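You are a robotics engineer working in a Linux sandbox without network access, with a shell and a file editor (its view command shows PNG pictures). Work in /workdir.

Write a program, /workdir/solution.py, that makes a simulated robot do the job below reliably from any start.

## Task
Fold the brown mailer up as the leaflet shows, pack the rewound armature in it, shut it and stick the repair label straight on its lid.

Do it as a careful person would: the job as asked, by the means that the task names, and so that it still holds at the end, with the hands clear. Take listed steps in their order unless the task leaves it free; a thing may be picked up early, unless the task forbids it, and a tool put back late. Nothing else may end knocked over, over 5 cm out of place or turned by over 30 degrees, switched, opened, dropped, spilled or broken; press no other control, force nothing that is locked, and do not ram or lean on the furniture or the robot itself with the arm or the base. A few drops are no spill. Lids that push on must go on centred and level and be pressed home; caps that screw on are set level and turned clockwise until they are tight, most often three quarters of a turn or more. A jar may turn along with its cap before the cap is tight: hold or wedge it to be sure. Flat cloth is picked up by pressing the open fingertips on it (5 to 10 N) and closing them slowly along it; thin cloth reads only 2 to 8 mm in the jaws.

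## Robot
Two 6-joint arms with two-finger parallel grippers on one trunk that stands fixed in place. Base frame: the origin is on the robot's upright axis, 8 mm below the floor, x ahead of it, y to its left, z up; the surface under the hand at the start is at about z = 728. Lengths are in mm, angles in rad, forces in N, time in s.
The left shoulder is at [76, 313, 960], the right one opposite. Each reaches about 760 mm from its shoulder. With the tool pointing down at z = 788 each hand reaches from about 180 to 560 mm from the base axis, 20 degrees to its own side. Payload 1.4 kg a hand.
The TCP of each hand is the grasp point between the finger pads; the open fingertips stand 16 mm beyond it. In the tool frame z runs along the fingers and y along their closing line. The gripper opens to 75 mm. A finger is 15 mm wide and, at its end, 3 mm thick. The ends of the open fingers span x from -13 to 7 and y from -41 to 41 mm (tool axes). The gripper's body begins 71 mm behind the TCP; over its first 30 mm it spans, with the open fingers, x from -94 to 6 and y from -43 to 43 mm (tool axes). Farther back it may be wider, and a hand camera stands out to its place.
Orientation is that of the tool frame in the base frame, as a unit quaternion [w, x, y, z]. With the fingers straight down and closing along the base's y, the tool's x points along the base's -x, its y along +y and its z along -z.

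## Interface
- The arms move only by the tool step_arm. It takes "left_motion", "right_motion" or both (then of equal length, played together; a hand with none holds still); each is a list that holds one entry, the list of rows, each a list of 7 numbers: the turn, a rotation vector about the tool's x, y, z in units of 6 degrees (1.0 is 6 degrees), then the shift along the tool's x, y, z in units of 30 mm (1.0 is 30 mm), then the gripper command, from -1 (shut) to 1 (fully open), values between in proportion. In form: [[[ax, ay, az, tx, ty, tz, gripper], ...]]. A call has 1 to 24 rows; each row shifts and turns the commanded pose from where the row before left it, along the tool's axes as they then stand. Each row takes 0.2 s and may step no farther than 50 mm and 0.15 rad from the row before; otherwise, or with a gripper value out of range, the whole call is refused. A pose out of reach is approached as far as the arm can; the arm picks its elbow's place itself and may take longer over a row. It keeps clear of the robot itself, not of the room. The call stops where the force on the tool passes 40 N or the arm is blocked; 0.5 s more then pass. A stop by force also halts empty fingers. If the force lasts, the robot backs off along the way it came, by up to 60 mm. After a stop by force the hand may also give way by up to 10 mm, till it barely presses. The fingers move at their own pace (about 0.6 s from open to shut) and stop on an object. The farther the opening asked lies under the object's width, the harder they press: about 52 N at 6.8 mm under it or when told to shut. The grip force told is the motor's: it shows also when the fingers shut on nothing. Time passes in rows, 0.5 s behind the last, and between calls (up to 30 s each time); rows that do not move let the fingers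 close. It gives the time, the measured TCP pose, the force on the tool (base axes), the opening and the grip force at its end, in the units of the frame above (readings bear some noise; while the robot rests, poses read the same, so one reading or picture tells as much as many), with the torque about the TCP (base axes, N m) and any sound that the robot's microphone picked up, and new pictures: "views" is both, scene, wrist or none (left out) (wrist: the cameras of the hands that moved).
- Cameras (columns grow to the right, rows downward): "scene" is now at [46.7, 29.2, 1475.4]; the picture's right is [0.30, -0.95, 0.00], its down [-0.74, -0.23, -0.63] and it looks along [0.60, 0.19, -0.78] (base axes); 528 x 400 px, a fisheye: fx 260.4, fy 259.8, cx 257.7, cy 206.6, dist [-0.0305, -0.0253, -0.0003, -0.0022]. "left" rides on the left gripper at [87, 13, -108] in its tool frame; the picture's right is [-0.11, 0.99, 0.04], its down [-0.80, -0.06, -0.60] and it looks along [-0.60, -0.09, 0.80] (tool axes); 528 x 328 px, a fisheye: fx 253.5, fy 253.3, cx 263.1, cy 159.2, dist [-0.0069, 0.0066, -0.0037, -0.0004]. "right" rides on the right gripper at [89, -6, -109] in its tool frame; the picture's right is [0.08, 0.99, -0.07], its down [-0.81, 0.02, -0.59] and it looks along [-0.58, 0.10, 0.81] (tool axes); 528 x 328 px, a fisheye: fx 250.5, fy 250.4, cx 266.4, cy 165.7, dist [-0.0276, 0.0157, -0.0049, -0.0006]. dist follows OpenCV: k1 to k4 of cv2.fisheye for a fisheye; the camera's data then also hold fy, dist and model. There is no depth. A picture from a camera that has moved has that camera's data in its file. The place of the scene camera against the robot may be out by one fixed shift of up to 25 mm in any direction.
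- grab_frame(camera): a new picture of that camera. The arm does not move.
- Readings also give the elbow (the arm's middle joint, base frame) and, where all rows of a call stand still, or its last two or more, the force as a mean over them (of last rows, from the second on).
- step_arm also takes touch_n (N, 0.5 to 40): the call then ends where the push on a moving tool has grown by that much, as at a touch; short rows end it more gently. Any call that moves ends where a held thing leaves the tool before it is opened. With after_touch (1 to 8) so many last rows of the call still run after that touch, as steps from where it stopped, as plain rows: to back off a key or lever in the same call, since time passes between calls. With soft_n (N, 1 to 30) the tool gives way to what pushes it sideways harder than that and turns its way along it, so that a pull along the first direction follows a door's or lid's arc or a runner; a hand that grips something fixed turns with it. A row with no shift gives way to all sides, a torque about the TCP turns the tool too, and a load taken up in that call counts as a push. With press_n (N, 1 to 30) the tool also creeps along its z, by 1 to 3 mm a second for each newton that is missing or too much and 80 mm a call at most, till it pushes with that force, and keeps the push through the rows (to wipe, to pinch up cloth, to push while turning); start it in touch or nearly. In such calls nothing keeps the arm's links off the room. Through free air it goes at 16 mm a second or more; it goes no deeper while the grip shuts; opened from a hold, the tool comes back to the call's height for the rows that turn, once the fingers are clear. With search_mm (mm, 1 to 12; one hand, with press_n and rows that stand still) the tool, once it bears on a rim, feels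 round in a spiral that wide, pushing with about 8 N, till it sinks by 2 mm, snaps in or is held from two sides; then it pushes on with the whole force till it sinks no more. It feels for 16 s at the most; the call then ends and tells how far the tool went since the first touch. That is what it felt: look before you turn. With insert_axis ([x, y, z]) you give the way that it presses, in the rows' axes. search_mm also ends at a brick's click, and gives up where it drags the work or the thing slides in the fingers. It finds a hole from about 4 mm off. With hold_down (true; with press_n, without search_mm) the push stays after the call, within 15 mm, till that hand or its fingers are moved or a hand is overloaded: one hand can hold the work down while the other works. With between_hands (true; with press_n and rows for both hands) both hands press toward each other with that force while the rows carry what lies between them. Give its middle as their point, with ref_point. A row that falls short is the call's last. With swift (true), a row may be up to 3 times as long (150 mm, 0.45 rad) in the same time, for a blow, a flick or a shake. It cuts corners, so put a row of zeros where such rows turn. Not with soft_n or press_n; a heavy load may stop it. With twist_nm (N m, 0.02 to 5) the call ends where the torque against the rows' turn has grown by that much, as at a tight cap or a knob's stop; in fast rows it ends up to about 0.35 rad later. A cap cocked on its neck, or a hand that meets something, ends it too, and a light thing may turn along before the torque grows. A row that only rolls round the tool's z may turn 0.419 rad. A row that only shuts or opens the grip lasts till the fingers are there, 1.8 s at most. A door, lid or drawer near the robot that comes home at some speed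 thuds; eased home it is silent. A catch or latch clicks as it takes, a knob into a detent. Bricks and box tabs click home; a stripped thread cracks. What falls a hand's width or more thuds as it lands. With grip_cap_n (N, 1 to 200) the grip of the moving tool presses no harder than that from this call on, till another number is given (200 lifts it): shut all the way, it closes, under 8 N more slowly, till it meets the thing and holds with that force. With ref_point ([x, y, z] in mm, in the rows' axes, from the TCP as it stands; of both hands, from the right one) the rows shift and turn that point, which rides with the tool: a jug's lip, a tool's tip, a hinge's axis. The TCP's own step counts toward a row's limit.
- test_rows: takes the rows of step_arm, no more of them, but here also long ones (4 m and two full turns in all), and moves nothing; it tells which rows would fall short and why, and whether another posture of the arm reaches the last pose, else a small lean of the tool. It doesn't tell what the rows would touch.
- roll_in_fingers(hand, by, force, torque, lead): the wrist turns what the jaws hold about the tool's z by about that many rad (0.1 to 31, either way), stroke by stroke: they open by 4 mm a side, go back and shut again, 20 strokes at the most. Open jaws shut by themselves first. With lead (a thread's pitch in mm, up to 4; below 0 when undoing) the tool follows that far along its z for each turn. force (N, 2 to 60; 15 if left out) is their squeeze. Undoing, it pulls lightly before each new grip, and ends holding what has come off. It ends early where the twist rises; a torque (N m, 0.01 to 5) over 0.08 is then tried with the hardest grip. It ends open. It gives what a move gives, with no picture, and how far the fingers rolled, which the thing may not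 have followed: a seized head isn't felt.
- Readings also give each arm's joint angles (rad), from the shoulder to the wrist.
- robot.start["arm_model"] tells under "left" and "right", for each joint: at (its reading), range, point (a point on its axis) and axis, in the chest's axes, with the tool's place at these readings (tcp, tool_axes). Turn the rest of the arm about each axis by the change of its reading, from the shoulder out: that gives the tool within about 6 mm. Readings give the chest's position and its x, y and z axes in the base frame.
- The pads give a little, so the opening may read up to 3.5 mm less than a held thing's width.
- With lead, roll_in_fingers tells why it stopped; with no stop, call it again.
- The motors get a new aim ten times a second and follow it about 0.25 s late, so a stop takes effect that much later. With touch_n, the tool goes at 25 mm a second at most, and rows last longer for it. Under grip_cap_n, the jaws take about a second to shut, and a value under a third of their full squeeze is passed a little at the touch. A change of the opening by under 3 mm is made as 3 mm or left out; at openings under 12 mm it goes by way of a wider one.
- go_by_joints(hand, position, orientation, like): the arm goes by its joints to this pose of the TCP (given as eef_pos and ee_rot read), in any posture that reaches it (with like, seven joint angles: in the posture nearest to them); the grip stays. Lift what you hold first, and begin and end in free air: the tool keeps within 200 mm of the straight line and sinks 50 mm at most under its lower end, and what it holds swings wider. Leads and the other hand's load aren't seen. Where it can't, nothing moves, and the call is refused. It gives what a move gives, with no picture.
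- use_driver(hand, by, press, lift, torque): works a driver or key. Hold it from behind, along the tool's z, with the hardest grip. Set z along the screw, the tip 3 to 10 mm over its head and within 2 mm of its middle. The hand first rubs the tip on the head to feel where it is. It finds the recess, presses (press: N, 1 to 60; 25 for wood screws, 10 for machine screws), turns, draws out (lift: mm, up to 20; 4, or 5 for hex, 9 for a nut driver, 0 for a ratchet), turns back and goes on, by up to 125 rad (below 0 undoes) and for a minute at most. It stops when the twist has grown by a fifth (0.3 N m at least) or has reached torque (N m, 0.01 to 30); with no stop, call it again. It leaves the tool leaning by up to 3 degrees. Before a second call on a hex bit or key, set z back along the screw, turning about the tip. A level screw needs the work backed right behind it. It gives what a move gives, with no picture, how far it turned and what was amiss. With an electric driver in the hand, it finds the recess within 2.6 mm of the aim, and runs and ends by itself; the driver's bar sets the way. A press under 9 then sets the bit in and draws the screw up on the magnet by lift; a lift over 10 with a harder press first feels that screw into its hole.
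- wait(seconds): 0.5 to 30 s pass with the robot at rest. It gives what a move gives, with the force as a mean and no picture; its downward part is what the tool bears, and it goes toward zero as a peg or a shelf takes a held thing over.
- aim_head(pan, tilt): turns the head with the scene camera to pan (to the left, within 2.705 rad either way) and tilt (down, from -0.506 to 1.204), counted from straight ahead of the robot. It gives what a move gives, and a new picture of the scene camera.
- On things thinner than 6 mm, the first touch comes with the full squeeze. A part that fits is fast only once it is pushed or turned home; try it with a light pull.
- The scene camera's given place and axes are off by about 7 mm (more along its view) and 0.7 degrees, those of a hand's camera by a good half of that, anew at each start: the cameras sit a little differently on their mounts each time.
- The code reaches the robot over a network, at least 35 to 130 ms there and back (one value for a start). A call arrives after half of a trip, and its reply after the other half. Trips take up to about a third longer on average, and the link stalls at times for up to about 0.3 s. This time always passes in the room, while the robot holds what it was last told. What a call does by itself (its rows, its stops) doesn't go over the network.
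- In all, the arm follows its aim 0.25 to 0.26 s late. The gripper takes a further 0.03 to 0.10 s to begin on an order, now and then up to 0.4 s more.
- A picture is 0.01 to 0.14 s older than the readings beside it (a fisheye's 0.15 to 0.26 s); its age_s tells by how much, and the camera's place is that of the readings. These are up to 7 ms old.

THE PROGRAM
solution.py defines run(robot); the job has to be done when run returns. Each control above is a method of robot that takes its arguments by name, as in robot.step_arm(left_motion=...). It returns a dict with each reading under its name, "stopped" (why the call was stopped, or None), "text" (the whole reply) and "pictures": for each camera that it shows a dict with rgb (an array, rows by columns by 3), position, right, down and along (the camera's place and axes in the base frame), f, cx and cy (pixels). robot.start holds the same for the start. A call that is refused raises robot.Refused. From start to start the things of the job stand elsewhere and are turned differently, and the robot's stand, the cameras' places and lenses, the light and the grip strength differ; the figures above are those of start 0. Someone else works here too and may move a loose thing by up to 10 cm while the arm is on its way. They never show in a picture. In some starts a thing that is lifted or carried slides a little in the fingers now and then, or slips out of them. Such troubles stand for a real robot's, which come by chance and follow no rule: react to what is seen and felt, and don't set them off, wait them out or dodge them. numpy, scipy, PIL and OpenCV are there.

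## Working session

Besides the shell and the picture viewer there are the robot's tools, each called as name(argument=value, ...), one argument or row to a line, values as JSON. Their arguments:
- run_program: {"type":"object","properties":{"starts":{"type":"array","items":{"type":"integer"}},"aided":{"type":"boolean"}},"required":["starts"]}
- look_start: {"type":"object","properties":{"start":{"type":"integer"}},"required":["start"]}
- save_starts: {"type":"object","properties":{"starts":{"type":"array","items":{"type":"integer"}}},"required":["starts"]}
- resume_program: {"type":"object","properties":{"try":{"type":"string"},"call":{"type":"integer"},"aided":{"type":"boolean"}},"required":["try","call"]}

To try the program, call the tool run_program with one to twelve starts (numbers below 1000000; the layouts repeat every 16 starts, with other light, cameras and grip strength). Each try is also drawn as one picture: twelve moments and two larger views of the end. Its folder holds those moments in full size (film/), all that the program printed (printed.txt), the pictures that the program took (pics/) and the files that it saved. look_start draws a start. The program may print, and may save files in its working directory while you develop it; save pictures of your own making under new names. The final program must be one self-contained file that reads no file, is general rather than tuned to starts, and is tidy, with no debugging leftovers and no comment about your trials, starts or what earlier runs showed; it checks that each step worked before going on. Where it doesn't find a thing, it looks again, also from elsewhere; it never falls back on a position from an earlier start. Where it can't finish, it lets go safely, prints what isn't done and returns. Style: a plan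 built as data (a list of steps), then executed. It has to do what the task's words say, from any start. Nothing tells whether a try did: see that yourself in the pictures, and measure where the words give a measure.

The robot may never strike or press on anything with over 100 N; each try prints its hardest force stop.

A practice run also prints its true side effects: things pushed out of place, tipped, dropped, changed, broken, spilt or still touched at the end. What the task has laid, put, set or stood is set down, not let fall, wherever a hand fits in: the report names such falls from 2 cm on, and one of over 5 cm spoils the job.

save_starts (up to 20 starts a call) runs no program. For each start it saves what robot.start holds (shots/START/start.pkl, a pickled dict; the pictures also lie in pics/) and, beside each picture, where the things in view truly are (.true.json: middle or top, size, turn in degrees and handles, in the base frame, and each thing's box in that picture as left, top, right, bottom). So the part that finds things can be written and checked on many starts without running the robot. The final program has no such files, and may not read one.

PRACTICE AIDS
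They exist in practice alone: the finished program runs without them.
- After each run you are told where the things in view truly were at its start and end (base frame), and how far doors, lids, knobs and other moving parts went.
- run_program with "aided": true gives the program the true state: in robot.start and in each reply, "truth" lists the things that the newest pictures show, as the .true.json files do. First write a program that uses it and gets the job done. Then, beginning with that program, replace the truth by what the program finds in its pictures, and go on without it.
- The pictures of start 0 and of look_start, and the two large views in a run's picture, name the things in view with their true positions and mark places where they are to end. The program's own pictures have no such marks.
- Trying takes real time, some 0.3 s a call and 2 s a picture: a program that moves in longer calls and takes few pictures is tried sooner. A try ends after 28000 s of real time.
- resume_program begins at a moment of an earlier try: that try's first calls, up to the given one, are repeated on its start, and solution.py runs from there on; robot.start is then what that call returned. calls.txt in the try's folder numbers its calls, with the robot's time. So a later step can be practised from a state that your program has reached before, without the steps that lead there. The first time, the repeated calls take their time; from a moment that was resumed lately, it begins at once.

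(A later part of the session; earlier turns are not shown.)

```bash
cd /workdir && cat src/h_place.py src/i_walls.py
```

```text
# ---------------------------------------------------------------- making room

MIDDLE = vec(0, 22, 0)                               # of the flat blank, which lies within 232 of it
RING = [(245 * cos(angle), 22 + 245 * sin(angle)) for angle in range(0, 360, 5)]


def dots(x0, x1, y0, y1):
    return [(x, y) for x in np.linspace(x0, x1, 15) for y in np.linspace(y0, y1, 15)]


# The long walls are folded with the lid to the robot's left, all else with the lid away from it. For each:
# the handiest pose, the room needed among things that stand, and the room needed among things that lie.
Station = namedtuple("Station", "x y yaw room low_room")
SIDEWAYS = Station(352, -45, -14, RING + dots(-90, 130, -290, -100), RING + dots(-40, 90, 240, 295))
FACING = Station(395, 10, -84, dots(-325, 325, -95, 95) + dots(-200, 200, 95, 150), dots(-285, 285, -90, 110))


def best_place(job, station):
    """The pose nearest to the station's own that has room."""
    def cost(pose):
        short = min(15, job.bench.least(job.bench.clearance, laid(pose, station.room)))
        loose = min(60, job.bench.least(job.bench.support, pose.p))
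        return norm((pose.p[:2] - station[:2]) * (2.5, 1)) - 40 * short - 10 * loose

    return min((flat_pose(station.x + dx, station.y + dy, job.level, station.yaw)
                for dx in range(-30, 41, 10) for dy in range(-150, 181, 10)), key=cost)


def wake(job):
    for arm in job.arms:
        job.jump(arm, Pose(arm.pose.p + 5 * Z, arm.pose.R))
    job.survey()


def learn_roughly(job):
    job.calibrate(FEW_SHOTS)


def learn_exactly(job):
    job.calibrate(MANY_SHOTS)


def clear_way(job):
    """Choose where to fold, and set the armature aside if it lies there."""
    job.survey()
    job.sideways, job.facing = best_place(job, SIDEWAYS), best_place(job, FACING)
    note("places", job.sideways.p, job.facing.p)  # DEV
    sweep = np.vstack([job.box(BLANK_POINTS), laid(job.sideways, SIDEWAYS.low_room)])
    used = job.bench.cover([cv2.convexHull(np.float32(points[:, :2]))[:, 0]
                            for points in (sweep, laid(job.facing, FACING.low_room))])
    room = CELL * ndimage.distance_transform_edt(~used)
    axis = [(x, 0) for x in range(-80, 81, 20)]
    if job.bench.least(room, laid(job.armature, axis)) > CORE:
        return
    room = np.minimum.reduce([room, job.bench.clearance, job.bench.support])

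    def cost(pose):
        free = min(45, job.bench.least(room, laid(pose, axis)))
        return norm(pose.p - job.armature.p) + abs(pose.p[0] - 370) + 0.5 * abs(wrap(pose.yaw - 90, 180)) - 50 * free

    aside = min((flat_pose(x, y, job.level, yaw) for x in range(290, 520, 20) for y in range(-560, 561, 20)
                 for yaw in (-45, 0, 45, 90)), key=cost)
    note("aside", aside.p, aside.yaw, job.bench.least(room, laid(aside, axis)))  # DEV
    set_armature_aside(job, aside)


def notch_pairs(sense):
    """Opposite notches of the blank's outline, for the left and the right hand, by which it turns in that sense."""
    pairs = [[(141, -53, 0), (-141, 53, 0)], [(0, -99, 0), (92, 192, 0)],
             [(141, -53, 0), (-92, 192, 0)], [(-141, -53, 0), (92, 192, 0)]]
    return [np.array(pair[::order]) * (sense, 1, 1) for pair in pairs for order in (1, -1)]


def plan_slide(job, goal):
    """The ways of both hands' fingertips, as rows of pairs of points, that bring the blank nearest to goal."""
    start = job.box * Pose(MIDDLE)
    twist = start.twist_to(goal * Pose(MIDDLE))
    pairs = notch_pairs(math.copysign(1, twist[2]))
    if norm(twist[3:]) > 50:                                     # there is room to turn it only at the goal
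        twist[:3], pairs = 0, notch_pairs(1) + notch_pairs(-1)

    def ways(notches, share):
        return np.array([start.nudged(part * twist)(notches - MIDDLE) for part in np.linspace(0, share, 9)])

    def merit(choice):
        way = ways(*choice)
        points = way.reshape(-1, 3)
        margins = (job.bench.least(job.bench.support, points) - 25, job.bench.least(job.bench.clearance, points) - 70,
                   540 - np.linalg.norm((way - [arm.points[0] for arm in job.arms])[..., :2], axis=2).max(),
                   (way[:, 0, 1] - way[:, 1, 1]).min() - 215, points[:, 0].min() - 235)
        return 30 * choice[1] + np.minimum(margins, 0).sum() + 0.01 * min(margins)

    return ways(*max(((notches, share) for notches in pairs for share in np.linspace(0.15, 1, 18)), key=merit))


def slide_blank(job, goal):
    """Set the shut fingertips on the bench in two opposite notches of the blank, and carry it along between them."""
    way = plan_slide(job, goal)
    ways = {job.left: way[:, 0], job.right: way[:, 1]}

    def beside(arm, k, off=0.0, height=0.0, down=0.0, inward=0.0, onward=0.0):
        out = unit(ways[arm][k] - way[k].mean(axis=0))
        point = ways[arm][k] + off * out + height * Z
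        force = onward * unit(np.gradient(ways[arm], axis=0)[k]) - inward * out - down * Z
        return Aim(Pose(point, reaching(arm, point, hand(-15 * arm.side, 0, -12 * arm.side))), force, 0)

    job.travel({arm: beside(arm, 0, 18, 25) for arm in job.arms})
    for arm, rise in job.touch_down({arm: beside(arm, 0, 18) for arm in job.arms}, 4).items():
        ways[arm] = ways[arm] + rise * Z
    job.move({arm: [beside(arm, 0, down=4, inward=4),
                    *(beside(arm, k, down=4, inward=3, onward=2.5) for k in range(len(way)))] for arm in job.arms}, 70)
    line = unit(way[-1, 0] - way[-1, 1])
    for _ in range(3):                                           # friction holds the soft wrists back
        lags = np.array([(arm.aim.pose.p - arm.pose.p) * (1, 1, 0) for arm in job.arms])
        lags -= np.outer((lags - lags.mean(axis=0)) @ line, line)
        if max(map(norm, lags)) < 4:
            break
        job.move({arm: arm.aim._replace(force=arm.aim.force + lag / max(5, norm(lag) / 2.5))
                  for arm, lag in zip(job.arms, lags)})
    job.move({arm: [beside(arm, -1, 8), beside(arm, -1, 14, 25)] for arm in job.arms}, 70)
    job.park(*job.arms)


def turn_sideways(job):
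    for tolerance in range(10, 32, 2):
        job.find_blank()
        note(*job.box.p[:2].astype(int), int(job.box.yaw))  # DEV
        if moved_by(job.box, job.sideways) < tolerance:
            return
        slide_blank(job, job.sideways)
    raise Trouble("the blank could not be slid into place")


# ---------------------------------------------------------------- the front and back walls

LEFT, RIGHT = -1, 1
MIDWAY = 25.0                                        # the x at which the long walls are worked
STANDING = {"front": (55, 110), "back": (55, 110)}


class End:
    """One end of the mailer, with the arm on that side. Work is written for the right end and mirrored for the left."""

    def __init__(self, job, side):
        self.job, self.side = job, side
        self.arm = job.right if side == RIGHT else job.left

    def at(self, point, axes, force=ZERO, gap=None, torque=ZERO):
        """An aim that is given in the mailer's frame."""
        box, mirror = self.job.box, vec(self.side, 1, 1)
        pose = Pose(mirror * point, mirror[:, None] * axes * (1, self.side, 1))
        return Aim(box * pose, box.R @ (mirror * force), gap, box.R @ (self.side * mirror * torque))

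    def tips(self, offset=ZERO):
        return self.job.box.inverse()(self.arm.pose(offset)) * (self.side, 1, 1)


def press_down(job, arm, at, x, y, axes, force):
    job.move({arm: [at((x, y, 90), axes, gap=0), at((x, y, 20), axes)]})
    job.move({arm: [at((x, y, 4), axes), at((x, y, 4), axes, -force * Z)]}, 30)


def push_against(job, arm, aims, holder, hold, share, speed):
    """Move arm through aims while the holder takes up a share of their sideways force."""
    job.move({arm: aims, holder: [hold._replace(force=hold.force - share * aim.force * (1, 1, 0)) for aim in aims]}, speed)


def swung(name, angle):
    return hinge((*PANELS[name].point, CARD / 2), PANELS[name].axis, angle)


def tipped(angle):
    """The floor, tipped up about the back crease."""
    return swung("back", -angle)


def lift_front_edge(job, force, height):
    """One finger presses on the front edge, toward the back crease, and carries it up; it then stays off the bench."""
    (left, right), end, gap = job.arms, End(job, RIGHT), 20.0
    edge = FRONT_Y - WALL

    def finger(point, push=ZERO, lean=10.0):
        axes = hand(0, 0, lean)
        return end.at(point + axes[:, 1] * gap / 2, axes, push, gap)

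    job.move({right: [finger(vec(MIDWAY, edge - 8, z)) for z in (40, 12)]})
    job.move({right: [finger(vec(MIDWAY, edge - 8, 0)), finger(vec(MIDWAY, edge - 8, 0), -3 * Z),
                      finger(vec(MIDWAY, edge, 0), 3 * (Y - Z))]}, 30)
    hold = left.aim
    push_against(job, right, [finger(vec(MIDWAY, edge + 2, 0), force * Y - 3 * Z)], left, hold, 0.45, 150)
    met = end.tips(-gap / 2 * Y)[1]
    require(abs(met - edge) < 14, "the finger missed the front edge")
    arc = [finger(tipped(angle)((MIDWAY, met, 0)), tipped(angle).R @ (force * Y + 2 * Z), 10 + max(0, angle - 30) / 4)
           for angle in np.linspace(0, height, 10)]
    push_against(job, right, arc, left, hold, 0.45, 80)
    job.move({right: [finger(tipped(share * height)((MIDWAY, met - off, 0)))
                      for share, off in ((0.8, 0), (0.6, 6), (0.5, 30))], left: hold}, 100)
    peek(job, "free")  # DEV


def holding_front(job, floor, wall, force=ZERO, torque=0.0, gap=0.0):
    """The right hand's aim on the front wall, at that angle to the tipped floor; force acts at the crease."""
    frame = tipped(floor) * swung("front", wall)
    tips = frame((MIDWAY, FRONT_Y - WALL + 35, CARD / 2))
    lever = frame((MIDWAY, FRONT_Y, CARD / 2)) - tips
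    return End(job, RIGHT).at(tips, frame.R @ hand(0, 0, 90), force, gap, np.cross(lever, force) - torque * X)


PINNING = hand(0, 0, -35)


def pin_floor(job):
    """The left hand holds the floor down, which the lid's weight would tip up."""
    at = End(job, RIGHT).at
    job.move({job.left: at((MIDWAY, 120, 160), PINNING)})
    press_down(job, job.left, at, MIDWAY, 25, PINNING, 15)


def raise_front(job):
    """Get a finger under the front wall, grip it, and break the back and front creases."""
    (left, right), at, slant = job.arms, End(job, RIGHT).at, hand(0, 0, -45)
    job.travel({right: at((MIDWAY, -130, 110), hand(0), gap=75), left: at((MIDWAY, 70, 120), slant, gap=0)})
    press_down(job, left, at, MIDWAY, 70, slant, 16)
    job.look([right], {})
    lift_front_edge(job, 11, 36)

    def scoop(floor, depth, gap, force=ZERO, z=0.0):
        axes = hand(0, 0, 55)
        point = tipped(floor)((MIDWAY, FRONT_Y - WALL + depth, z)) + axes[:, 1] * gap / 2
        return at(point, axes, tipped(floor).R @ force, gap)

    job.move({right: [scoop(0, -25, 50, z=40), scoop(0, -15, 50, z=10)]})
    bench = 2.5 + job.touch_down({right: scoop(0, -15, 50, z=2.5)})[right]
    job.move({right: scoop(0, -15, 50, z=bench + 4)})
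    job.settle(right, within=1.5)
    job.move({right: scoop(0, 9, 50, z=bench + 4)}, 60)
    note("bench", bench, job.box.inverse()(right.pose.p - right.aim.pose.p + job.box.p))  # DEV
    job.move({right: [scoop(8, 15, 45, (0, 2, 1.5)), scoop(20, 25, 30, (0, 1.5, 2)), scoop(35, 35, 14, (0, 0.5, 1))]}, 60)
    job.move({right: holding_front(job, 35, 0)}, grip_cap_n=25)
    job.grip(right, 25)
    require(holds_card(right), "the front wall was missed")
    job.move({right: [holding_front(job, floor, 0, tipped(floor).R @ Z * lift)
                      for floor, lift in ((50, 1), (65, 1.4), (50, 0.5), (40, 0))]}, 100)
    job.move({left: [at((MIDWAY, y, z), slant) for y, z in ((70, 4), (90, 130), (270, 150))]})
    job.move({right: [holding_front(job, 40 - wall, wall, -down * Z, torque)
                      for wall, down, torque in ((10, 3, 200), (20, 5, 300), (30, 5, 200), (40, 5, 100))]}, 80)
    job.move({right: [holding_front(job, 0, wall, -7 * Z, 2 * wall) for wall in (60, 75, 90, 100)]}, 100)
    job.move({right: [holding_front(job, 0, wall, -4 * Z, 4 * (wall - 48)) for wall in (80, 60, 48)]}, 100)
    pin_floor(job)
    job.move({right: holding_front(job, 0, 48, gap=25)}, 100, grip_cap_n=200)
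    job.move({right: Aim(right.aim.pose * Pose(-50 * Z))})
    job.folds.update(front=47, back=21)


def holds_card(arm):
    return 0.8 < arm.gap < 7


def inspect_sideways(job, ranges):
    at = End(job, RIGHT).at
    job.move({job.right: at((-20, -190, 130), hand(20, 0, 25), gap=75),
              job.left: at((-30, 215, 150), hand(-35, 10, -25), gap=75)}, 200)
    job.look(job.arms, ranges)


def crease_walls(job):
    """Fold both long walls far beyond upright and hold them there, so that they spring back to about upright."""
    (left, right), at = job.arms, End(job, RIGHT).at
    from_front, from_behind = hand(0, 0, 58), hand(0, 0, -50)

    def on_front(angle, radius, moment):
        frame = swung("front", angle)
        return at(frame((MIDWAY, FRONT_Y - radius, -2.5)), from_front, frame.R @ Z * moment / radius, 0)

    def on_back(angle, radius, moment):
        frame = swung("back", angle)
        return at(frame((MIDWAY, BACK_Y + radius, -2.5)), from_behind, frame.R @ Z * moment / radius, 0)

    job.move({right: at((MIDWAY, -135, 60), from_front, gap=0)})
    front = job.folds["front"]
    job.move({right: [on_front(front - 22, 78, 0), on_front(front - 13, 48, 0)]})
    push_against(job, right, [on_front(*stage) for stage in (
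        (50, 48, 0), (70, 48, 80), (90, 48, 170), (105, 48, 210), (120, 45, 240), (135, 42, 270), (143, 40, 350),
        (148, 38, 420))], left, left.aim, 0.4, 80)
    job.move({right: right.aim._replace(force=job.box.R @ vec(0, 3.5, -11))})
    under = 0.4 * (END_Y - BACK_Y) * sin(job.folds["back"])
    job.move({left: [at((MIDWAY, 25, 4), PINNING), at((MIDWAY, 70, 90), PINNING),
                     *(at((MIDWAY, y, z), from_behind) for y, z in ((265, 140), (265, under), (215, under)))]})
    peek(job, "under")  # DEV
    push_against(job, left, [on_back(*stage) for stage in (
        (22, 180, 0), (40, 175, 80), (55, 150, 110), (65, 90, 130), (75, 50, 150), (90, 50, 180), (105, 50, 210),
        (120, 50, 240), (130, 48, 250), (137, 46, 270))], right, right.aim, 0.6, 100)

    def bearing_down(angle, down, forward):
        return on_back(angle, 44, 0)._replace(force=job.box.R @ vec(0, -forward, -down))

    job.move({left: bearing_down(136, 6, 2.5)})
    peek(job, "both")  # DEV
    stop = on_front(90, 9, 0)._replace(force=job.box.R @ Y * 2.5)
    job.move({right: [*(on_front(*stage) for stage in ((135, 38, 150), (110, 25, 50), (90, 12, 0))), stop]}, 80)
    job.move({left: [bearing_down(142, 9, 3.3), bearing_down(147, 12, 3.8), bearing_down(150, 14, 4)]}, 40)
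    job.robot.wait(seconds=12)
    peek(job, "down")  # DEV
    job.move({left: [on_back(*stage) for stage in ((135, 44, 150), (110, 48, 50), (90, 50, 0), (55, 60, 0))],
              right: [on_front(90, 9, 0), on_front(90, 9, 0), on_front(30, 25, 0), on_front(15, 90, 0)]}, 80)
    job.move({left: at((MIDWAY, 170, 60), from_behind)})
    job.folds.update(front=85, back=85)
    inspect_sideways(job, STANDING)


def slide_mailer(job, goal):
    """Take the mailer by its standing front wall and slide it to goal."""
    left = job.left
    held = swung("front", job.folds["front"] - 90) * Pose((-30, FRONT_Y, 40), hand(0, 15))
    job.park(job.right)
    job.move({left: [Aim(job.box * Pose((-40, -15, 170), hand(0, 15))), Aim(job.box * held * Pose(-40 * Z), gap=36)]})
    job.settle(left, within=1.5)
    job.move({left: Aim(job.box * held)}, 80)
    job.grip(left, 25)
    require(holds_card(left), "the front wall was missed")
    job.move({left: [Aim(job.box.toward(goal, share) * held, -Z) for share in np.linspace(0, 1, 6)]}, 100)
    job.box = goal
    job.move({left: Aim(goal * held, gap=30)}, 100, grip_cap_n=200)
    job.move({left: Aim(goal * held * Pose(-80 * Z))})


def turn_to_face(job):
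    job.move({job.left: [End(job, RIGHT).at((-30, y, 235), hand(0, 15, roll)) for y, roll in ((180, -20), (0, -10))]})
    slide_mailer(job, job.facing)
```

```bash
cd /workdir && cat src/j_sides.py src/k_pack.py src/z_plan.py
```

```text
# ---------------------------------------------------------------- the ears and side walls

def ends(job, side):
    return End(job, side), End(job, -side)


def waiting(end):
    """Beside the mailer, clear of it and with a view of it."""
    return end.at((195, 10, 150), hand(180, 35), gap=75)


def inspect(job, ranges):
    job.move({end.arm: waiting(end) for end in ends(job, RIGHT)}, 200)
    job.look(job.arms, ranges)


ON_FLOOR = hand(180, 35, -10)


def hold_floor(job, end):
    job.move({end.arm: end.at((100, -15, 100), ON_FLOOR, gap=0)})
    press_down(job, end.arm, end.at, 15, 0, ON_FLOOR, 16)


def leave_floor(job, end):
    job.move({end.arm: [end.at((15, 0, 4), ON_FLOOR), end.at((20, -8, 95), ON_FLOOR), waiting(end)._replace(gap=0)]})


def push_ear(job, end, wall):
    """The shut fingertips sweep an ear round, low down so that its wall stays up."""
    back, height = (1 if wall == "back" else -1), 14.0
    axes = hand(90, 20 + 5 * back, 48)
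    crease = vec(EAR_X, back * (BACK_Y + height * cos(job.folds[wall])), height)

    def behind(angle, moment, radius=31.0):
        swing = turn(Z, -back * angle)
        return end.at(crease + swing @ vec(radius, 7 * back, 0), axes, swing @ Y * -back * moment / radius, 0)

    way = [(180, 20 * back, 80), (172, 62 * back + 10, 25)]
    job.move({end.arm: [*(end.at(point, axes, gap=0) for point in way), behind(-30, 0, 58)]})
    job.move({end.arm: [behind(*stage) for stage in ((-45, 0), (-20, 0), (10, 50), (25, 60), (45, 30), (70, 40),
                                                     (95, 55), (120, 68), (135, 75), (150, 85))]}, 70)
    job.robot.wait(seconds=7)
    peek(job, "ear")  # DEV
    job.move({end.arm: [*(behind(*stage) for stage in ((130, 40), (110, 20), (90, 0), (70, 0))),
                        end.at((135, 0, 25), axes), end.at((160, -10, 90), axes)]}, 100)


def straighten_front(job, end):
    """Pushing on its ears leaves the front wall leaning out; a nudge sets it up again."""
    def outside(angle, x=65.0, z=42.0, force=0.0):
        frame = swung("front", angle - 90)
        return end.at(frame((x, FRONT_Y - 6, z)), frame.R @ hand(180, 40), force * Y, 0)

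    job.move({end.arm: [outside(80, 120, 92), outside(58, z=67), outside(58)]})
    job.move({end.arm: outside(95, force=2.5)}, 80)
    job.move({end.arm: [outside(75), outside(80, 120, 92), waiting(end)]})


def fold_ears(job, side):
    near, far = ends(job, side)
    ears = {("front ear", side): (-15, 120), ("back ear", side): (-15, 120)}
    inspect(job, {**STANDING, **ears})
    hold_floor(job, far)
    for wall in ("front", "back"):
        push_ear(job, near, wall)
    straighten_front(job, near)
    leave_floor(job, far)
    job.folds.update(dict.fromkeys(ears, 90))
    inspect(job, {**STANDING, **ears})


def holding_back(end, angle=91.0, force=ZERO, gap=0.0, off=0.0, tilt=Pose()):
    """A hand's aim on the foot of the lid, with the back wall at that angle."""
    pose = tilt * swung("back", angle - 90) * Pose((68, BACK_Y, 80), hand(180, 52)) * Pose(-off * Z)
    return end.at(pose.p, pose.R, force, gap)


def grip_back(job, end):
    angle = job.folds["back"]
    job.move({end.arm: [holding_back(end, angle, gap=55, off=off) for off in (125, 100)]})
    job.settle(end.arm, within=1.5)
    job.move({end.arm: holding_back(end, angle, gap=55)}, 100)
    job.grip(end.arm, 40)
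    require(holds_card(end.arm), "the lid was missed")
    job.move({end.arm: [holding_back(end, (angle + 91) / 2, -3 * Z), holding_back(end, force=vec(0, -1, -10))]}, 80)


def release_back(job, end):
    job.move({end.arm: holding_back(end, 88)})
    job.move({end.arm: holding_back(end, 86, gap=45)}, grip_cap_n=200)
    job.move({end.arm: holding_back(end, 86, gap=45, off=115)})


def rolling(end, outer, curl, radius, roll, gap, force, inward=0.0):
    """The inner finger's aim on the inner wall, radius from its crease, with the outer wall at that angle and the
    rest curled by that much. Without a gap, the other finger stays just outside the outer wall."""
    frame = panel_poses({("outer", RIGHT): outer, ("top", RIGHT): curl / 2, ("inner", RIGHT): curl / 2})["inner", RIGHT]
    point = frame((INNER_X + radius, 0, np.interp(curl, (0, 90), (-3, 0))))
    axes = hand(90, np.interp(outer, (30, 80), (5, 32)), roll)
    gap = (100.5 - point[0]) / cos(roll) if gap is None else gap
    push = frame.R @ Z * force * (Z if curl > 100 else 1) - inward * X
    return end.at(point - axes[:, 1] * gap / 2, axes, push, gap)


ROLL = [(35, 10, 47, 33, 0, 0.5), (50, 8, 45, 35, 0, 0.6), (65, 8, 42, 38, 20, 0.7), (78, 8, 36, 41, 50, 0.8),
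        (90, 10, 30, 41, 60, 1.5), (90, 30, 30, 41, 60, 4), (90, 50, 33, 41, None, 2.5), (90, 65, 38, 41, None, 1.5),
        (90, 90, 40, 30, None, 1.5), (90, 112, 42, 22, None, 2), (90, 135, 45, 15, None, 2), (90, 158, 48, 4, None, 2)]


def latch_side(job, near, far):
    """Squeeze the rolled wall, draw its inner half down until the tab drops into its slot, and press it home."""
    arm, holder, astride, on_top = near.arm, far.arm, hand(90, 32, -2), hand(90, 25)

    def around(x, z, gap, force=ZERO):
        return near.at((x, 0, z), astride, force, gap)

    job.move({arm: around(95, 22, 0)}, 100, pause=2, grip_cap_n=20)
    job.move({arm: [around(96, 20, 0, 5 * X), around(98, 20, 16, 5 * X)],
              holder: holding_back(far, force=vec(4, -1, -12))}, 100, grip_cap_n=200)
    peek(job, "open")  # DEV
    job.move({arm: around(98, 10, 16, vec(5, 0, -6))}, 30)
    peek(job, "drawn")  # DEV
    job.move({arm: [around(96, 12, 16), around(95, 14, 26), around(95, 75, 30)],
              holder: holding_back(far, force=vec(0, -1, -8))}, 100)
    job.move({arm: [near.at((92, -8, 78), on_top, gap=30), near.at((92, -8, 75), on_top, gap=0)]})
    job.settle(arm, within=1.5)
    job.move({arm: [near.at((92, -8, 63), on_top, -14 * Z), near.at((92, -8, 66), on_top)]}, 50)
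    job.move({arm: Aim(arm.aim.pose * Pose(-40 * Z))})


def roll_side(job, side):
    near, far = ends(job, side)
    arm, holder, scooping = near.arm, far.arm, hand(90, 5, 30)
    grip_back(job, far)
    tilt = Pose(5 * Z) * hinge((OUTER_X, 0, 0), Y, 3) * hinge((0, BACK_Y, 0), X, -8)
    job.move({holder: holding_back(far, tilt=tilt), arm: near.at((240, -5, 90), scooping, gap=0)})
    peek(job, "tilt")  # DEV
    job.move({arm: near.at((240, -5, 15), scooping)}, 100)
    job.move({arm: [near.at((x, -5, 3), scooping) for x in (238, 215)]}, 40)
    job.move({arm: [rolling(near, outer, curl, 50, 33, 0, 1, 1.5) for outer, curl in ((8, 8), (15, 14), (25, 16))],
              holder: [holding_back(far, force=-6 * Z), holding_back(far, force=vec(-1, -1, -12))]}, 70)
    peek(job, "scooped")  # DEV
    push_against(job, arm, [rolling(near, *stage) for stage in ROLL],
                 holder, holding_back(far, force=vec(0, -1, -12)), 0.7, 70)
    peek(job, "rolled")  # DEV
    job.robot.wait(seconds=6)
    job.heard = ""
    latch_side(job, near, far)
    note("click" in job.heard)  # DEV
    release_back(job, far)
    job.folds.update({(part, side): 90 for part in ("outer", "top", "inner", "front ear", "back ear")})
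    inspect(job, {**STANDING, ("outer", side): (20, 95)})
    require(job.folds["outer", side] > 80, "the side wall did not lock")


# ---------------------------------------------------------------- the armature

ARMATURE_PARTS = [np.array([(x, radius * cos(angle), CORE + radius * sin(angle)) for x in ends
                            for angle in range(0, 360, 30)])
                  for *ends, radius in [(-77, 77, 4), (-57, 66, 6.5), (-41, 37, 14), (-30, 25, 17.5), (37, 61, 11)]]


def fit_armature(views, guess):
    """The pose of the lying armature that explains the views best; it may lie either way round."""
    close_ups = [CloseUp(view, guess(CORE * Z), not_bench) for view in views]

    def score(x):
        pose = flat_pose(x[0], x[1], guess.p[2], x[2])
        return sum(view.weight * view.outline_score([pose(part) for part in ARMATURE_PARTS]) for view in close_ups)

    starts = [vec(*guess.p[:2], guess.yaw + flip) for flip in (0, 180)]
    x, y, yaw = max((climb(score, start, start - 10, start + 10, vec(2, 2, 2)) for start in starts), key=score)
    return flat_pose(x, y, guess.p[2], yaw)


def armature_grip(arm, armature):
    """The pose of the fingertips around the core of the lying armature."""
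    core, axis = armature(CORE * Z), armature.R[:, 0]
    lean = reaching(arm, core, hand(bearing(core - arm.points[0]) - 10 * arm.side))
    closing = unit(np.cross(lean[:, 2], axis * np.sign(axis @ lean[:, 0])))
    return Pose(core, np.c_[np.cross(closing, lean[:, 2]), closing, lean[:, 2]]) * Pose(9 * Z)


def find_armature(job):
    """Find the armature from above, and again from close by; gives the arm that then hovers near it."""
    for _ in range(4):
        pose, score = spot(job.view(), ARMATURE_LOOK, job.level, job.within_reach & cells_near(job.armature.p, 250))
        if score > 0.55:
            job.armature = pose
        arm = job.left if job.armature.p[1] > 0 else job.right
        job.travel({arm: Aim(armature_grip(arm, job.armature) * Pose((-45, 0, -130)), gap=75)})
        view = job.view(arm)
        pose, score = spot(view, ARMATURE_LOOK, job.level, cells_near(job.armature.p, 160))
        note("armature", pose.p, pose.yaw, float(score))  # DEV
        if score > 0.55:
            expected, job.armature = job.armature, fit_armature([view], pose)
            if norm(job.armature.p - expected.p) < 25:
                return arm
        else:
            job.park(arm)
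    raise Trouble("the armature was not found")


def pick_armature(job):
    arm = find_armature(job)
    grip = armature_grip(arm, job.armature)
    job.move({arm: [Aim(grip * Pose(-70 * Z), gap=64), Aim(grip * Pose(-35 * Z))]})
    job.settle(arm, within=1.5)
    job.move({arm: Aim(grip)}, 80)
    job.grip(arm, 200)
    require(holds_armature(arm), "the armature was missed")
    return arm, grip


def holds_armature(arm):
    return 24 < arm.gap < 44


def set_armature_aside(job, place):
    arm, grip = pick_armature(job)
    held = grip.inverse()(job.armature(CORE * Z))
    axis = grip.R.T @ job.armature.R[:, 0]

    def carrying(point, yaw):
        """The hand keeps its slant along the armature, and leans only about the armature's axis."""
        turned = turn(Z, yaw - job.armature.yaw) @ grip.R
        wanted = reaching(arm, point, hand(0))[:, 2]
        axes = max((turn(turned @ axis, roll) @ turned for roll in range(-60, 61, 3)), key=lambda R: R[:, 2] @ wanted)
        return Pose(point + CORE * Z, axes) * Pose(-held)

    end = max((carrying(place.p, place.yaw + flip) for flip in (0, 180)),
              key=lambda pose: -pose.R[:, 0] @ (place.p - arm.points[0]))
    way = [grip.toward(end, share) for share in np.linspace(0, 1, 5)]
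    job.move({arm: [Aim(Pose(20 * Z) * pose, 4 * Z) for pose in way]}, 100)
    require(holds_armature(arm), "the armature slipped out")
    job.move({arm: [Aim(Pose(3 * Z) * end, 4 * Z), Aim(end)]}, 50)
    job.move({arm: [Aim(end, gap=60), Aim(end * Pose(-70 * Z))]}, 80)
    job.armature = place
    job.park(arm)


def pack(job):
    inspect(job, {"lid": (-15, 15)})
    job.park(*job.arms)
    arm, grip = pick_armature(job)
    at, width = End(job, 1).at, arm.gap
    axis = grip.R.T @ job.armature.R[:, 0]
    axes = hand(0 if arm is job.left else 180, math.degrees(math.atan(-axis[2] / axis[0])), 10 * arm.side)

    def holding(x, y, z, weight=4.0, gap=None):
        return at(vec(x, y, z) + 9 * axes[:, 2], axes, weight * Z, gap)

    job.move({arm: [Aim(Pose(20 * Z) * grip, 4 * Z), holding(-215 * arm.side, -25, 40)]}, 100)
    require(holds_armature(arm), "the armature slipped out")
    job.move({arm: [holding(-200 * arm.side, -25, 100), holding(0, -22, 100), holding(0, -3, 88)]}, 100)
    job.settle(arm, within=1.2)
    job.move({arm: [holding(0, 0, 24), holding(0, 0, 20, 0)]}, 60)
    job.move({arm: holding(0, 0, 21, 0, width + 8)}, 60)
    job.move({arm: [holding(0, -5, 60, 0), holding(0, -25, 110, 0), holding(-190 * arm.side, -40, 150, 0)]})
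    peek(job); t = job.robot.truth["rewound armature"]; note(job.box.inverse()(t["centre"]), t["yaw"] - job.box.yaw, t["tilt"])  # DEV


# ---------------------------------------------------------------- the plan

Step = namedtuple("Step", "what action arguments tries", defaults=((), 3))

PLAN = [
    Step("find the things", wake),
    Step("learn where the hands are", learn_roughly),
    Step("make room", clear_way),
    Step("lay the blank sideways", turn_sideways),
    Step("learn exactly where the hands and the blank are", learn_exactly),
    Step("raise the front wall", raise_front),
    Step("crease the front and back walls", crease_walls),
    Step("turn the mailer to face the robot", turn_to_face),
    Step("fold the left ears in", fold_ears, (LEFT,)),
    Step("fold the right ears in", fold_ears, (RIGHT,)),
    Step("roll the right side wall over its ears", roll_side, (RIGHT,)),
    Step("roll the left side wall over its ears", roll_side, (LEFT,)),
    Step("pack the armature", pack),
    Step("fold the lid's left wing", fold_wing, (LEFT,)),
    Step("fold the lid's right wing", fold_wing, (RIGHT,)),
    Step("fold the tuck flap", fold_tuck),
    Step("shut the lid", shut_lid),
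    Step("take the label", take_label),
    Step("lay the label on the lid", lay_label),
    Step("press the label on", press_label),
]


def perform(job, step):
    """Carry a step out, trying again where its check fails; tells whether it worked."""
    for _ in range(step.tries):
        try:
            step.action(job, *step.arguments)
            return True
        except (Trouble, job.robot.Refused) as trouble:
            print(f"{step.what}: {trouble}")
            job.let_go()
    return False


def run(robot):
    job = Job(robot)
    for k, step in enumerate(PLAN):
        if not perform(job, step):
            print("Not done:", "; ".join(left.what for left in PLAN[k:]))
            return
    print("The armature is packed, and the mailer is shut and labelled.")
```

```bash
cd /workdir && cat src/l_lid.py src/m_label.py
```

```text
# ---------------------------------------------------------------- the lid

RIM = LID_Y - BACK_Y + CARD / 2                      # the height of the lid's crease
LID = TUCK_Y - LID_Y


def lid_frame(lid, tuck=0.0):
    """From the upright lid to the lid at that angle; with tuck, the same for the tuck flap."""
    return hinge((0, BACK_Y, RIM), X, lid) * hinge((0, BACK_Y, RIM + LID), X, tuck)


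def holding_tuck(end, lid=0.0, tuck=0.0, moment=0.0, down=0.0, lid_moment=0.0, gap=0.0, off=0.0):
    """A hand's aim on the tuck flap, with the moments that it puts on the flap's crease and on the lid's."""
    pose = lid_frame(lid, tuck) * Pose((25, BACK_Y, RIM + LID + 16), hand(180, 60)) * Pose(-off * Z)
    force = lid_frame(lid).R @ vec(0, (moment - lid_moment) / LID, -down)
    lever = lid_frame(lid)((20, BACK_Y, RIM + LID)) - pose.p
    return end.at(pose.p, pose.R, force, gap, moment * X + np.cross(lever, force))


def grip_tuck(job, end):
    job.move({end.arm: [holding_tuck(end, gap=40, off=off) for off in (120, 70)]})
    job.settle(end.arm, within=1.5)
    job.move({end.arm: holding_tuck(end, gap=40)}, 100)
    job.grip(end.arm, 30)
    require(holds_card(end.arm), "the tuck flap was missed")


def fold_wing(job, side):
    """One finger sweeps a wing round, and the jaws squeeze it onto the lid; it springs back to about square."""
    near, far = ends(job, side)
    arm, holder = near.arm, far.arm
    inspect(job, {})
    grip_tuck(job, far)
    hold = holder.aim

    def behind(angle, moment=0.0, radius=36.0, off=2.0, rise=0.0, gap=None):
        swing = turn(Z, -angle)
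        point = vec(WING_X, BACK_Y, 108 + rise) + swing @ vec(radius, off, 0)
        gap = max(0.0, BACK_Y + 3 - point[1]) if gap is None else gap
        return near.at(point + vec(5, gap / 2, 0), hand(180, 48), swing @ Y * -moment / radius, gap)

    def countering(aim):
        torque = np.cross(aim.pose.p - hold.pose.p, aim.force) * Z
        return hold._replace(force=-0.7 * aim.force - 4 * Z, torque=-0.7 * torque)

    job.move({arm: [behind(-10, radius=120, rise=50), behind(-15, radius=60), behind(-15)]})
    sweep = [behind(0, off=5), behind(15, 120, off=5), behind(30, 80, off=4), behind(60, 70), behind(90, 80),
             behind(120, 100), behind(150, 140)]
    job.move({arm: sweep, holder: [countering(aim) for aim in sweep]}, 80)
    job.move({arm: behind(175, radius=34, gap=6)._replace(gap=0), holder: hold}, grip_cap_n=15)
    job.move({arm: [*(behind(angle) for angle in (150, 120, 90, 70)), behind(40, radius=90, rise=40)]}, grip_cap_n=200)
    job.move({holder: holding_tuck(far, gap=40)}, grip_cap_n=200)
    job.move({holder: holding_tuck(far, gap=40, off=120)})
    job.folds["wing", side] = 95


def fold_tuck(job):
    end = End(job, LEFT)
    inspect(job, {("wing", LEFT): (60, 120), ("wing", RIGHT): (60, 120)})
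    job.park(job.right)
    grip_tuck(job, end)
    job.move({end.arm: [holding_tuck(end, *stage) for stage in (
        (0, 0, 0, 4), (0, 15, 280, 4), (0, 30, 230, 4), (-3, 60, 200, 4), (-8, 88, 230, 4, -60))]}, 120)
    peek(job, "tuck")  # DEV
    job.robot.wait(seconds=5)
    job.move({end.arm: [holding_tuck(end, 0, 50, down=2), holding_tuck(end, 0, 48, gap=30)]}, grip_cap_n=200)
    job.move({end.arm: [holding_tuck(end, 0, 48, gap=30, off=90), end.at((150, -30, 200), hand(180, 30))]})
    job.folds.update(tuck=44)


CLOSING = hand(180, 25)
LID_AJAR = {"lid": (-10, 95), "tuck": (20, 115)}
TUCKED = 124.0                                       # bent so far, the tuck flap passes inside the front wall
LID_CREASE = (0, 8, 17, 25, 33, 41, 50, 68), (30, 140, 260, 320, 300, 260, 240, 260)    # angles; moments when first bent


class Tucker:
    """The left hand's open jaws sit over the tuck flap's crease: the front fingertip leads the flap, the other one
    the lid. The right hand backs the mailer."""

    def __init__(self, job):
        self.job, (self.end, other) = job, ends(job, LEFT)
        self.arm, self.holder = self.end.arm, other.arm
        self.behind = [other.at(point, hand(90, 0, 50), gap=0)
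                       for point in ((190, 80, 80), (120, 75, 42), (48, 70, 40), (48, 55, 40))]
        self.ajar, self.rest = job.folds["lid"] * (job.lid_bent > 20), job.folds["tuck"]
        self.lag = ZERO

    def aim(self, lid, tuck, moment=0.0, lid_moment=0.0, wider=-4.0, down=0.0, off=1.5):
        """The aim at these angles and moments of the two creases; down is the share of the lid's way that is done."""
        radius, lean = 41 - 3 * down, turn(X, np.clip(lid + tuck - 102, -12, 13) + 21 * down)
        flap, (_, normal, upward), closing = lid_frame(lid, tuck), lid_frame(lid).R.T, lean @ Y
        finger, foot = flap((-15, BACK_Y + off, RIM + LID + radius)), lid_frame(lid)((0, BACK_Y + off, RIM))
        span = (foot - finger) @ normal / (closing @ normal)
        on_flap = moment / radius
        on_lid = (lid_moment - on_flap * (radius + LID * cos(tuck))) / ((finger + span * closing - foot) @ upward)
        gap = min(span + wider, 75)
        return self.end.at(finger + closing * gap / 2 - 5 * lean @ CLOSING[:, 2], lean @ CLOSING,
                           -on_flap * flap.R[:, 1] - on_lid * normal, gap)

    def flap_moment(self, tuck):
        return 32 + 2.6 * (tuck - max(self.rest, 0.6 * (tuck - 11)))

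    def lid_moment(self, lid):
        bent = max(lid, self.job.lid_bent)
        return np.interp(lid, (self.ajar, bent), (30, np.interp(bent, *LID_CREASE)))

    def follow(self, aim):
        """Go to an aim, making up for the last lag; gives how far round and how far outward the hand is off it."""
        job, backward = self.job, self.job.box.R @ Y
        job.move({self.arm: aim._replace(pose=Pose(self.lag) * aim.pose),
                  self.holder: self.behind[-1]._replace(force=-max(0, aim.force @ backward) * backward)}, 70)
        self.lag = np.clip(self.lag + 0.8 * (aim.pose.p - self.arm.pose.p), -15, 15)
        wanted, reached = (job.box.inverse()(pose.p)[1:] - (BACK_Y, RIM) for pose in (aim.pose, self.arm.pose))
        peek(job, f"{wrap(bearing(reached) - bearing(wanted)):.0f},{norm(reached) - norm(wanted):.0f}")  # DEV
        return wrap(bearing(reached) - bearing(wanted)), norm(reached) - norm(wanted)

    def bend_flap(self):
        job, at, ajar, rest = self.job, self.end.at, self.ajar, self.rest
        job.move({self.arm: [at((150, -30, 200), CLOSING), at((50, 10, 215), CLOSING, gap=50),
                             self.aim(ajar, rest, wider=26, off=15)], self.holder: self.behind})
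        job.settle(self.arm, self.holder, within=1.2)
        job.move({self.arm: self.aim(ajar, rest, wider=26)}, 60)
        for lid, tuck, wider in ((ajar + 5, max(65, rest + 5), 15), (ajar + 3.5, max(84, rest + 14), 9),
                                 (ajar + 2, max(100, rest + 22), 2), (ajar + 1, 114, -3), (ajar, TUCKED, -4)):
            self.follow(self.aim(lid, tuck, 1.15 * self.flap_moment(tuck), 0.75 * self.lid_moment(lid), wider))

    def carry_down(self):
        """Tells whether the flap has gone in."""
        lid, extra = self.ajar, 0.0
        for _ in range(14):
            goal = min(lid + 9, 68)
            ahead, outward = self.follow(self.aim(goal, TUCKED, 0.85 * self.flap_moment(TUCKED),
                                                  self.lid_moment(goal) + extra,
                                                  down=(goal - self.ajar) / (68 - self.ajar)))
            self.job.lid_bent = max(self.job.lid_bent, goal + ahead)
            if goal + ahead > 62:
                return outward < 8
            lid, extra = goal + np.clip(ahead + 3, -9, 0), max(0.0, extra - 3 * ahead)
        return False

    def press_lid(self):
        job, at = self.job, self.end.at
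        job.move({self.arm: [at(lid_frame(lid)((-10, BACK_Y + 4, RIM + LID - 32)) - 28 * Y, CLOSING, -down * Z, 56)
                             for lid, down in ((72, 4), (80, 5), (90, 9))], self.holder: self.behind[-1]}, 60)
        job.robot.wait(seconds=10)
        peek(job, "pressed")  # DEV
        job.lid_bent = 90

    def leave(self, aims):
        self.job.move({self.arm: aims}, 100)
        self.job.move({self.arm: self.end.at((150, -30, 190), CLOSING), self.holder: self.behind[2::-1]})


def shut_lid(job):
    """Lead the tuck flap in behind the front wall, and press the lid down."""
    inspect(job, LID_AJAR)
    tucker = Tucker(job)
    tucker.bend_flap()
    if not tucker.carry_down():
        tucker.leave([tucker.aim(30, 110, wider=8), tucker.aim(25, 85, wider=20), tucker.aim(22, 70, wider=26, off=35)])
        raise Trouble("the tuck flap did not go in")
    tucker.press_lid()
    tucker.leave([tucker.end.at((-10, -40, z), CLOSING) for z in (66, 150)])
    job.folds.update(lid=90, tuck=90)
    inspect(job, LID_AJAR)
    require(job.folds["lid"] > 85, "the lid did not stay shut")


# ---------------------------------------------------------------- the label

LABEL_PLACE = flat_pose(20, 1.5, RIM + 0.5, 90)      # on the shut mailer
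LIP = vec(-11, 0, 0)                                 # the label overhangs its feeder from here
OVERHANG = 22.0
LAYING = 35.0                                        # the hand's slope when it lays the label
HAND_CORNERS = np.array([(x, y, z) for x, half, z in ((6, 43, -87), (-94, 43, -87), (6, 43, -117), (-94, 43, -117),
                                                      (105, 25, -110), (105, 25, -145)) for y in (-half, half)])


def fit_label(views, guess, doubt):
    """The label's pose, within doubt of a guess, and the share of its outline that was found there."""
    points, normals = outline_marks(LABEL, 3)
    pose = guess
    for reach in (16, 9, 5, 3):
        steps, edges = np.arange(-reach - 1, reach + 1.01, 0.5), []
        for view in views:
            pixels, across = across_edges(view, pose.inverse() * view.pose, points, normals, np.cross(normals, Z))
            blue = view.sample(pixels[:, None] + steps[None, :, None] * across[:, None])[..., 2]
            beyond = np.maximum.accumulate(blue[:, ::-1], axis=1)[:, ::-1]       # so that the print does not count
            scores = (beyond[:, :-4] - beyond[:, 4:]) / np.percentile(blue, 95)
            place, good = peak_of(scores)
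            good &= (scores.max(axis=1) > 0.15) & (beyond[:, 0] > 0.6 * np.percentile(blue, 95))
            edges.append((view, points[good], (pixels + (steps[2] + 0.5 * place)[:, None] * across)[good], across[good]))

        def misses(twist):
            moved = pose.nudged(twist)
            return np.concatenate([*(((view.project(moved(marks)) - seen) * across).sum(axis=1)
                                     for view, marks, seen, across in edges), guess.twist_to(moved) / doubt])

        fit = least_squares(misses, np.zeros(6), loss="soft_l1", f_scale=reach / 5, x_scale=(0.02, 0.02, 0.02, 1, 1, 1))
        pose = pose.nudged(fit.x)
    return pose, np.sum(abs(fit.fun[:-6]) < 1.5) / len(points) / len(views)


LYING = (0.002, 0.002, 0.1, 10, 10, 0.3)             # the doubt about a label that lies at a known height
HANGING = (0.3, 0.3, 0.2, 10, 10, 10)


def pinching(corner, skew, spin):
    """The hand's pose in the frame of the flat label, which it holds by a corner of its foot."""
    axes = turn(Z, -skew) @ hand(-90, 0, 90) @ turn(Z, spin)
    return Pose(LIP + (-8 - abs(skew) / 8, 25 * corner, 0), axes) * Pose(3 * X)


def sloped(slope):
    return hinge(LIP, Y, slope)


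def leeway(job, pose):
    """How far the right arm keeps from its limits and from the robot's own body, in mm or half degrees."""
    arm, margins = job.right, []
    for raised in (pose, Pose(70 * Z) * pose):
        q, reached = arm.solve_afresh(raised)
        corners = raised(HAND_CORNERS)
        x, _, z = np.vstack([corners, arm.chain(q)[0][3:]]).T
        off_plate = np.hypot(np.maximum(x - 160, 0), np.maximum(z - 893, 0))
        margins += [99 if reached else -99, *(off_plate[:-3] - 10), *(off_plate[-3:] - 45),
                    *(np.linalg.norm((corners - arm.points[0])[:, :2], axis=1) - 60),
                    *(2 * np.degrees(np.minimum(q - np.maximum(arm.low, ELBOW_BENT), arm.high - q)))]
    return min(margins)


def choose_pinch(job):
    """A way to hold the label, the slope at which to take it, and a pose of the mailer at which it can be laid."""
    places = [job.box, job.facing, *(flat_pose(FACING.x, -10, job.level, yaw) for yaw in (-84, -74, -64, -56))]
    places = [place for place in places if place is job.box
              or job.bench.least(job.bench.clearance, laid(place, dots(-150, 150, -50, 50))) > 20]
    choices = []
    for spin in (0, 180):
        for skew in (-25, -12, 0, 12, 25):
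            held = pinching(1 if skew > 0 else -1, skew, spin)
            taking = [(min(20, leeway(job, job.label * sloped(slope) * held)) - abs(slope - 50) / 4, slope)
                      for slope in (40, 50, 60, 68)]
            laying = [(min(14, leeway(job, place * LABEL_PLACE * sloped(LAYING) * held))
                       - moved_by(place, job.box) ** 0.4, k) for k, place in enumerate(places)]
            choices.append((max(taking)[0] + max(laying)[0] - abs(skew) / 5, held, max(taking)[1], places[max(laying)[1]]))
    note("pinch", [int(c[0]) for c in choices])  # DEV
    return max(choices, key=lambda choice: choice[0])[1:]


def carry_mailer(job, goal):
    """Slide the folded mailer to goal between the fingertips of both hands."""
    start, both, axes = job.box, ends(job, RIGHT), hand(90, 15, 25)

    def clamping(end, share, onward):
        first, last, now = (pose * start.inverse() * end.at((103, 0, 30), axes).pose
                            for pose in (start, goal, start.toward(goal, share)))
        inward = -end.side * start.toward(goal, share).R[:, 0]
        return Aim(now, 6 * inward + onward * (last.p - first.p) / (norm(last.p - first.p) + 3))

    job.move({end.arm: [end.at((x, 0, z), axes, gap=0) for x, z in ((150, 100), (120, 30))] for end in both})
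    job.move({end.arm: [clamping(end, 0, 0), *(clamping(end, share, 1.3) for share in np.linspace(0, 1, 5))]
              for end in both}, 60)
    job.box = goal
    job.move({end.arm: [end.at((x, 0, z), axes) for x, z in ((105, 30), (120, 30), (150, 100))] for end in both}, 80)
    inspect(job, LID_AJAR)


def find_label(job):
    """Find the label on its feeder from above, and again from close by."""
    arm, top = job.right, job.level + FEEDER_HEIGHT + 0.6
    for _ in range(3):
        job.park(*job.arms)
        pose, score = spot(job.view(), LABEL_LOOK, job.level, job.within_reach & cells_near(job.label.p, 250))
        point = vec(*(pose if score > 0.55 else job.label).p[:2], top)
        job.travel({arm: Aim(Pose(point, reaching(arm, point, hand(bearing(point - arm.points[0]))))
                             * Pose((-15, 0, -85)), gap=75)})
        view = job.view(arm)
        pose, score = spot(view, LABEL_LOOK, job.level, cells_near(point, 140))
        pose, found = fit_label([view], flat_pose(*pose.p[:2], top, pose.yaw), LYING)
        note("label", pose.p, pose.yaw, float(score), float(found)); label_report(job, pose)  # DEV
        if score > 0.5 and found > 0.6:
            job.label = pose
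            return
    raise Trouble("the label was not found")


def take_label(job):
    """Curl a corner of the label's overhang up between the jaws, and peel the label off its feeder from there."""
    arm = job.right
    find_label(job)
    held, slope, place = choose_pinch(job)
    note(slope, place.p, place.yaw)  # DEV
    if place is not job.box:
        carry_mailer(job, place)
        find_label(job)

    def curling(share, gap, below=0.0, above=0.0):
        edge = sloped(share * slope)(LIP - OVERHANG * X) - sloped(slope)(LIP - OVERHANG * X)
        return Aim(job.label * Pose(edge + above * Z) * sloped(slope) * Pose((gap / 2 - below) * Z) * held, gap=gap)

    def peeling(rise, twist, pull):
        twisted = hinge(held.p, X, math.copysign(twist, held.p[1]))
        return Aim(job.label * Pose(rise * Z) * sloped(slope) * twisted * held, pull * Z, 0)

    job.swing(arm, curling(0, 70, 5, 90))
    job.move({arm: curling(0, 70, 5, 35)})
    job.settle(arm)
    job.move({arm: curling(0, 70, 5)}, 60)
    job.settle(arm)
    job.move({arm: [curling(0, 65), curling(0.3, 48), curling(0.6, 30), curling(1, 0)]}, 40, pause=2, grip_cap_n=200)
    for twist in (8, 14, 20):
        job.move({arm: [peeling(0, 0, 5), peeling(3, twist, 5), peeling(30, twist, 1)]}, 30)
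        note("peel", job.label.inverse()(arm.pose.p), arm.gap)  # DEV
        if arm.pose.p[2] > arm.aim.pose.p[2] - 6:
            break
    else:
        job.move({arm: peeling(0, 0, 0)}, 60)
        raise Trouble("the label did not come off")
    job.move({arm: peeling(90, 0, 0)}, 70)
    job.label_held = sloped(slope) * held


def over_label(job, x, y, z, force=0.0, gap=0.0):
    """The left hand's aim above the label's place."""
    return Aim(job.box * LABEL_PLACE * Pose((x, y, z), hand(-60, 15)), -force * Z, gap)


def watch_lid(job):
    """Two views of the label's place by the left hand."""
    views = []
    for x, y, heading in ((50, 55, -50), (30, 25, -105)):
        job.move({job.left: Aim(job.box * LABEL_PLACE * Pose((x, y, 100), hand(heading, 5)), gap=75)}, pause=1)
        views.append(job.view(job.left))
    return views


def laying(job, above=0.0, share=0.0, back=0.0, gap=0.0):
    """The right hand's aim with the label's head at a height above its place, and a share of the way down behind it."""
    slope = max(3.0, LAYING + math.degrees(math.asin(job.label_held.R[2, 2])))
    angle, reach = (1 - share) * slope, 33 - LIP[0]
    swing = Pose((reach * (1 - cos(angle)), 0, reach * sin(angle) + above))
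    return Aim(job.box * LABEL_PLACE * swing * sloped(slope) * job.label_held * Pose(-back * Z), gap=gap)


def align_label(job):
    """See how the label sits in the jaws, where its corner is bent, and hold it just over its place."""
    right = job.right
    job.move({right: [laying(job, 85), laying(job, 55)]})
    for kinks in ((-45, -20, 0), (0,), (0,), (0,)):
        job.settle(right)
        views, expected = watch_lid(job), right.pose * job.label_held.inverse()
        seen, found = max((fit_label(views, expected * sloped(-kink), HANGING) for kink in kinks), key=lambda fit: fit[1])
        off = expected.inverse() * seen; note("in hand", off.p, np.degrees(rotvec(off.R)), float(found)); label_report(job, seen)  # DEV
        require(found > 0.4, "the label is not in the hand")
        job.label_held = seen.inverse() * right.pose
        job.move({right: laying(job, 14)}, 60)
        if moved_by(seen, expected) < 3:
            break
    job.settle(right)


def lay_label(job):
    """Lay the label on the lid, and tack it down before letting go."""
    left, right = job.arms
    job.travel({left: over_label(job, 50, 120, 110)})
    job.fit([job.view(), *watch_lid(job)], {})
    align_label(job)
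    job.move({right: [laying(job, 1, share) for share in np.linspace(0, 1, 5)]}, 40)
    label_report(job)  # DEV
    job.move({left: [over_label(job, 20, 20, 70), over_label(job, 8, 0, 20)]})
    job.move({left: [over_label(job, 8, 0, 0), over_label(job, 8, 0, 0, 6)]}, 40, pause=2)
    label_report(job)  # DEV
    job.move({right: [laying(job, 1, 1, back, 12) for back in (0, 32)]}, 40)
    job.move({right: laying(job, 60, 1, 50, 12), left: over_label(job, 8, 0, 12)})
    job.swing(right, job.parked(right))


def press_label(job):
    """Press the label on all over, and see that it sits straight."""
    job.travel({job.left: over_label(job, 0, 0, 12)})
    for x, y in ((0, 0), (0, -23), (-22, -23), (-22, 0), (-22, 23), (0, 23), (22, 23), (22, 0), (22, -23)):
        job.move({job.left: [over_label(job, x, y, z, force) for z, force in ((12, 0), (0, 0), *3 * [(0, 6)], (12, 0))]}, 70)
    seen, found = fit_label(watch_lid(job), job.box * LABEL_PLACE, HANGING)
    off = (job.box * LABEL_PLACE).inverse() * seen
    note("stuck", off.p, off.yaw, float(found)); label_report(job)  # DEV
    job.park(job.left)
    require(found > 0.6 and abs(off.yaw) < 5 and norm(off.p) < 10, "the label is not straight in its place")
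```

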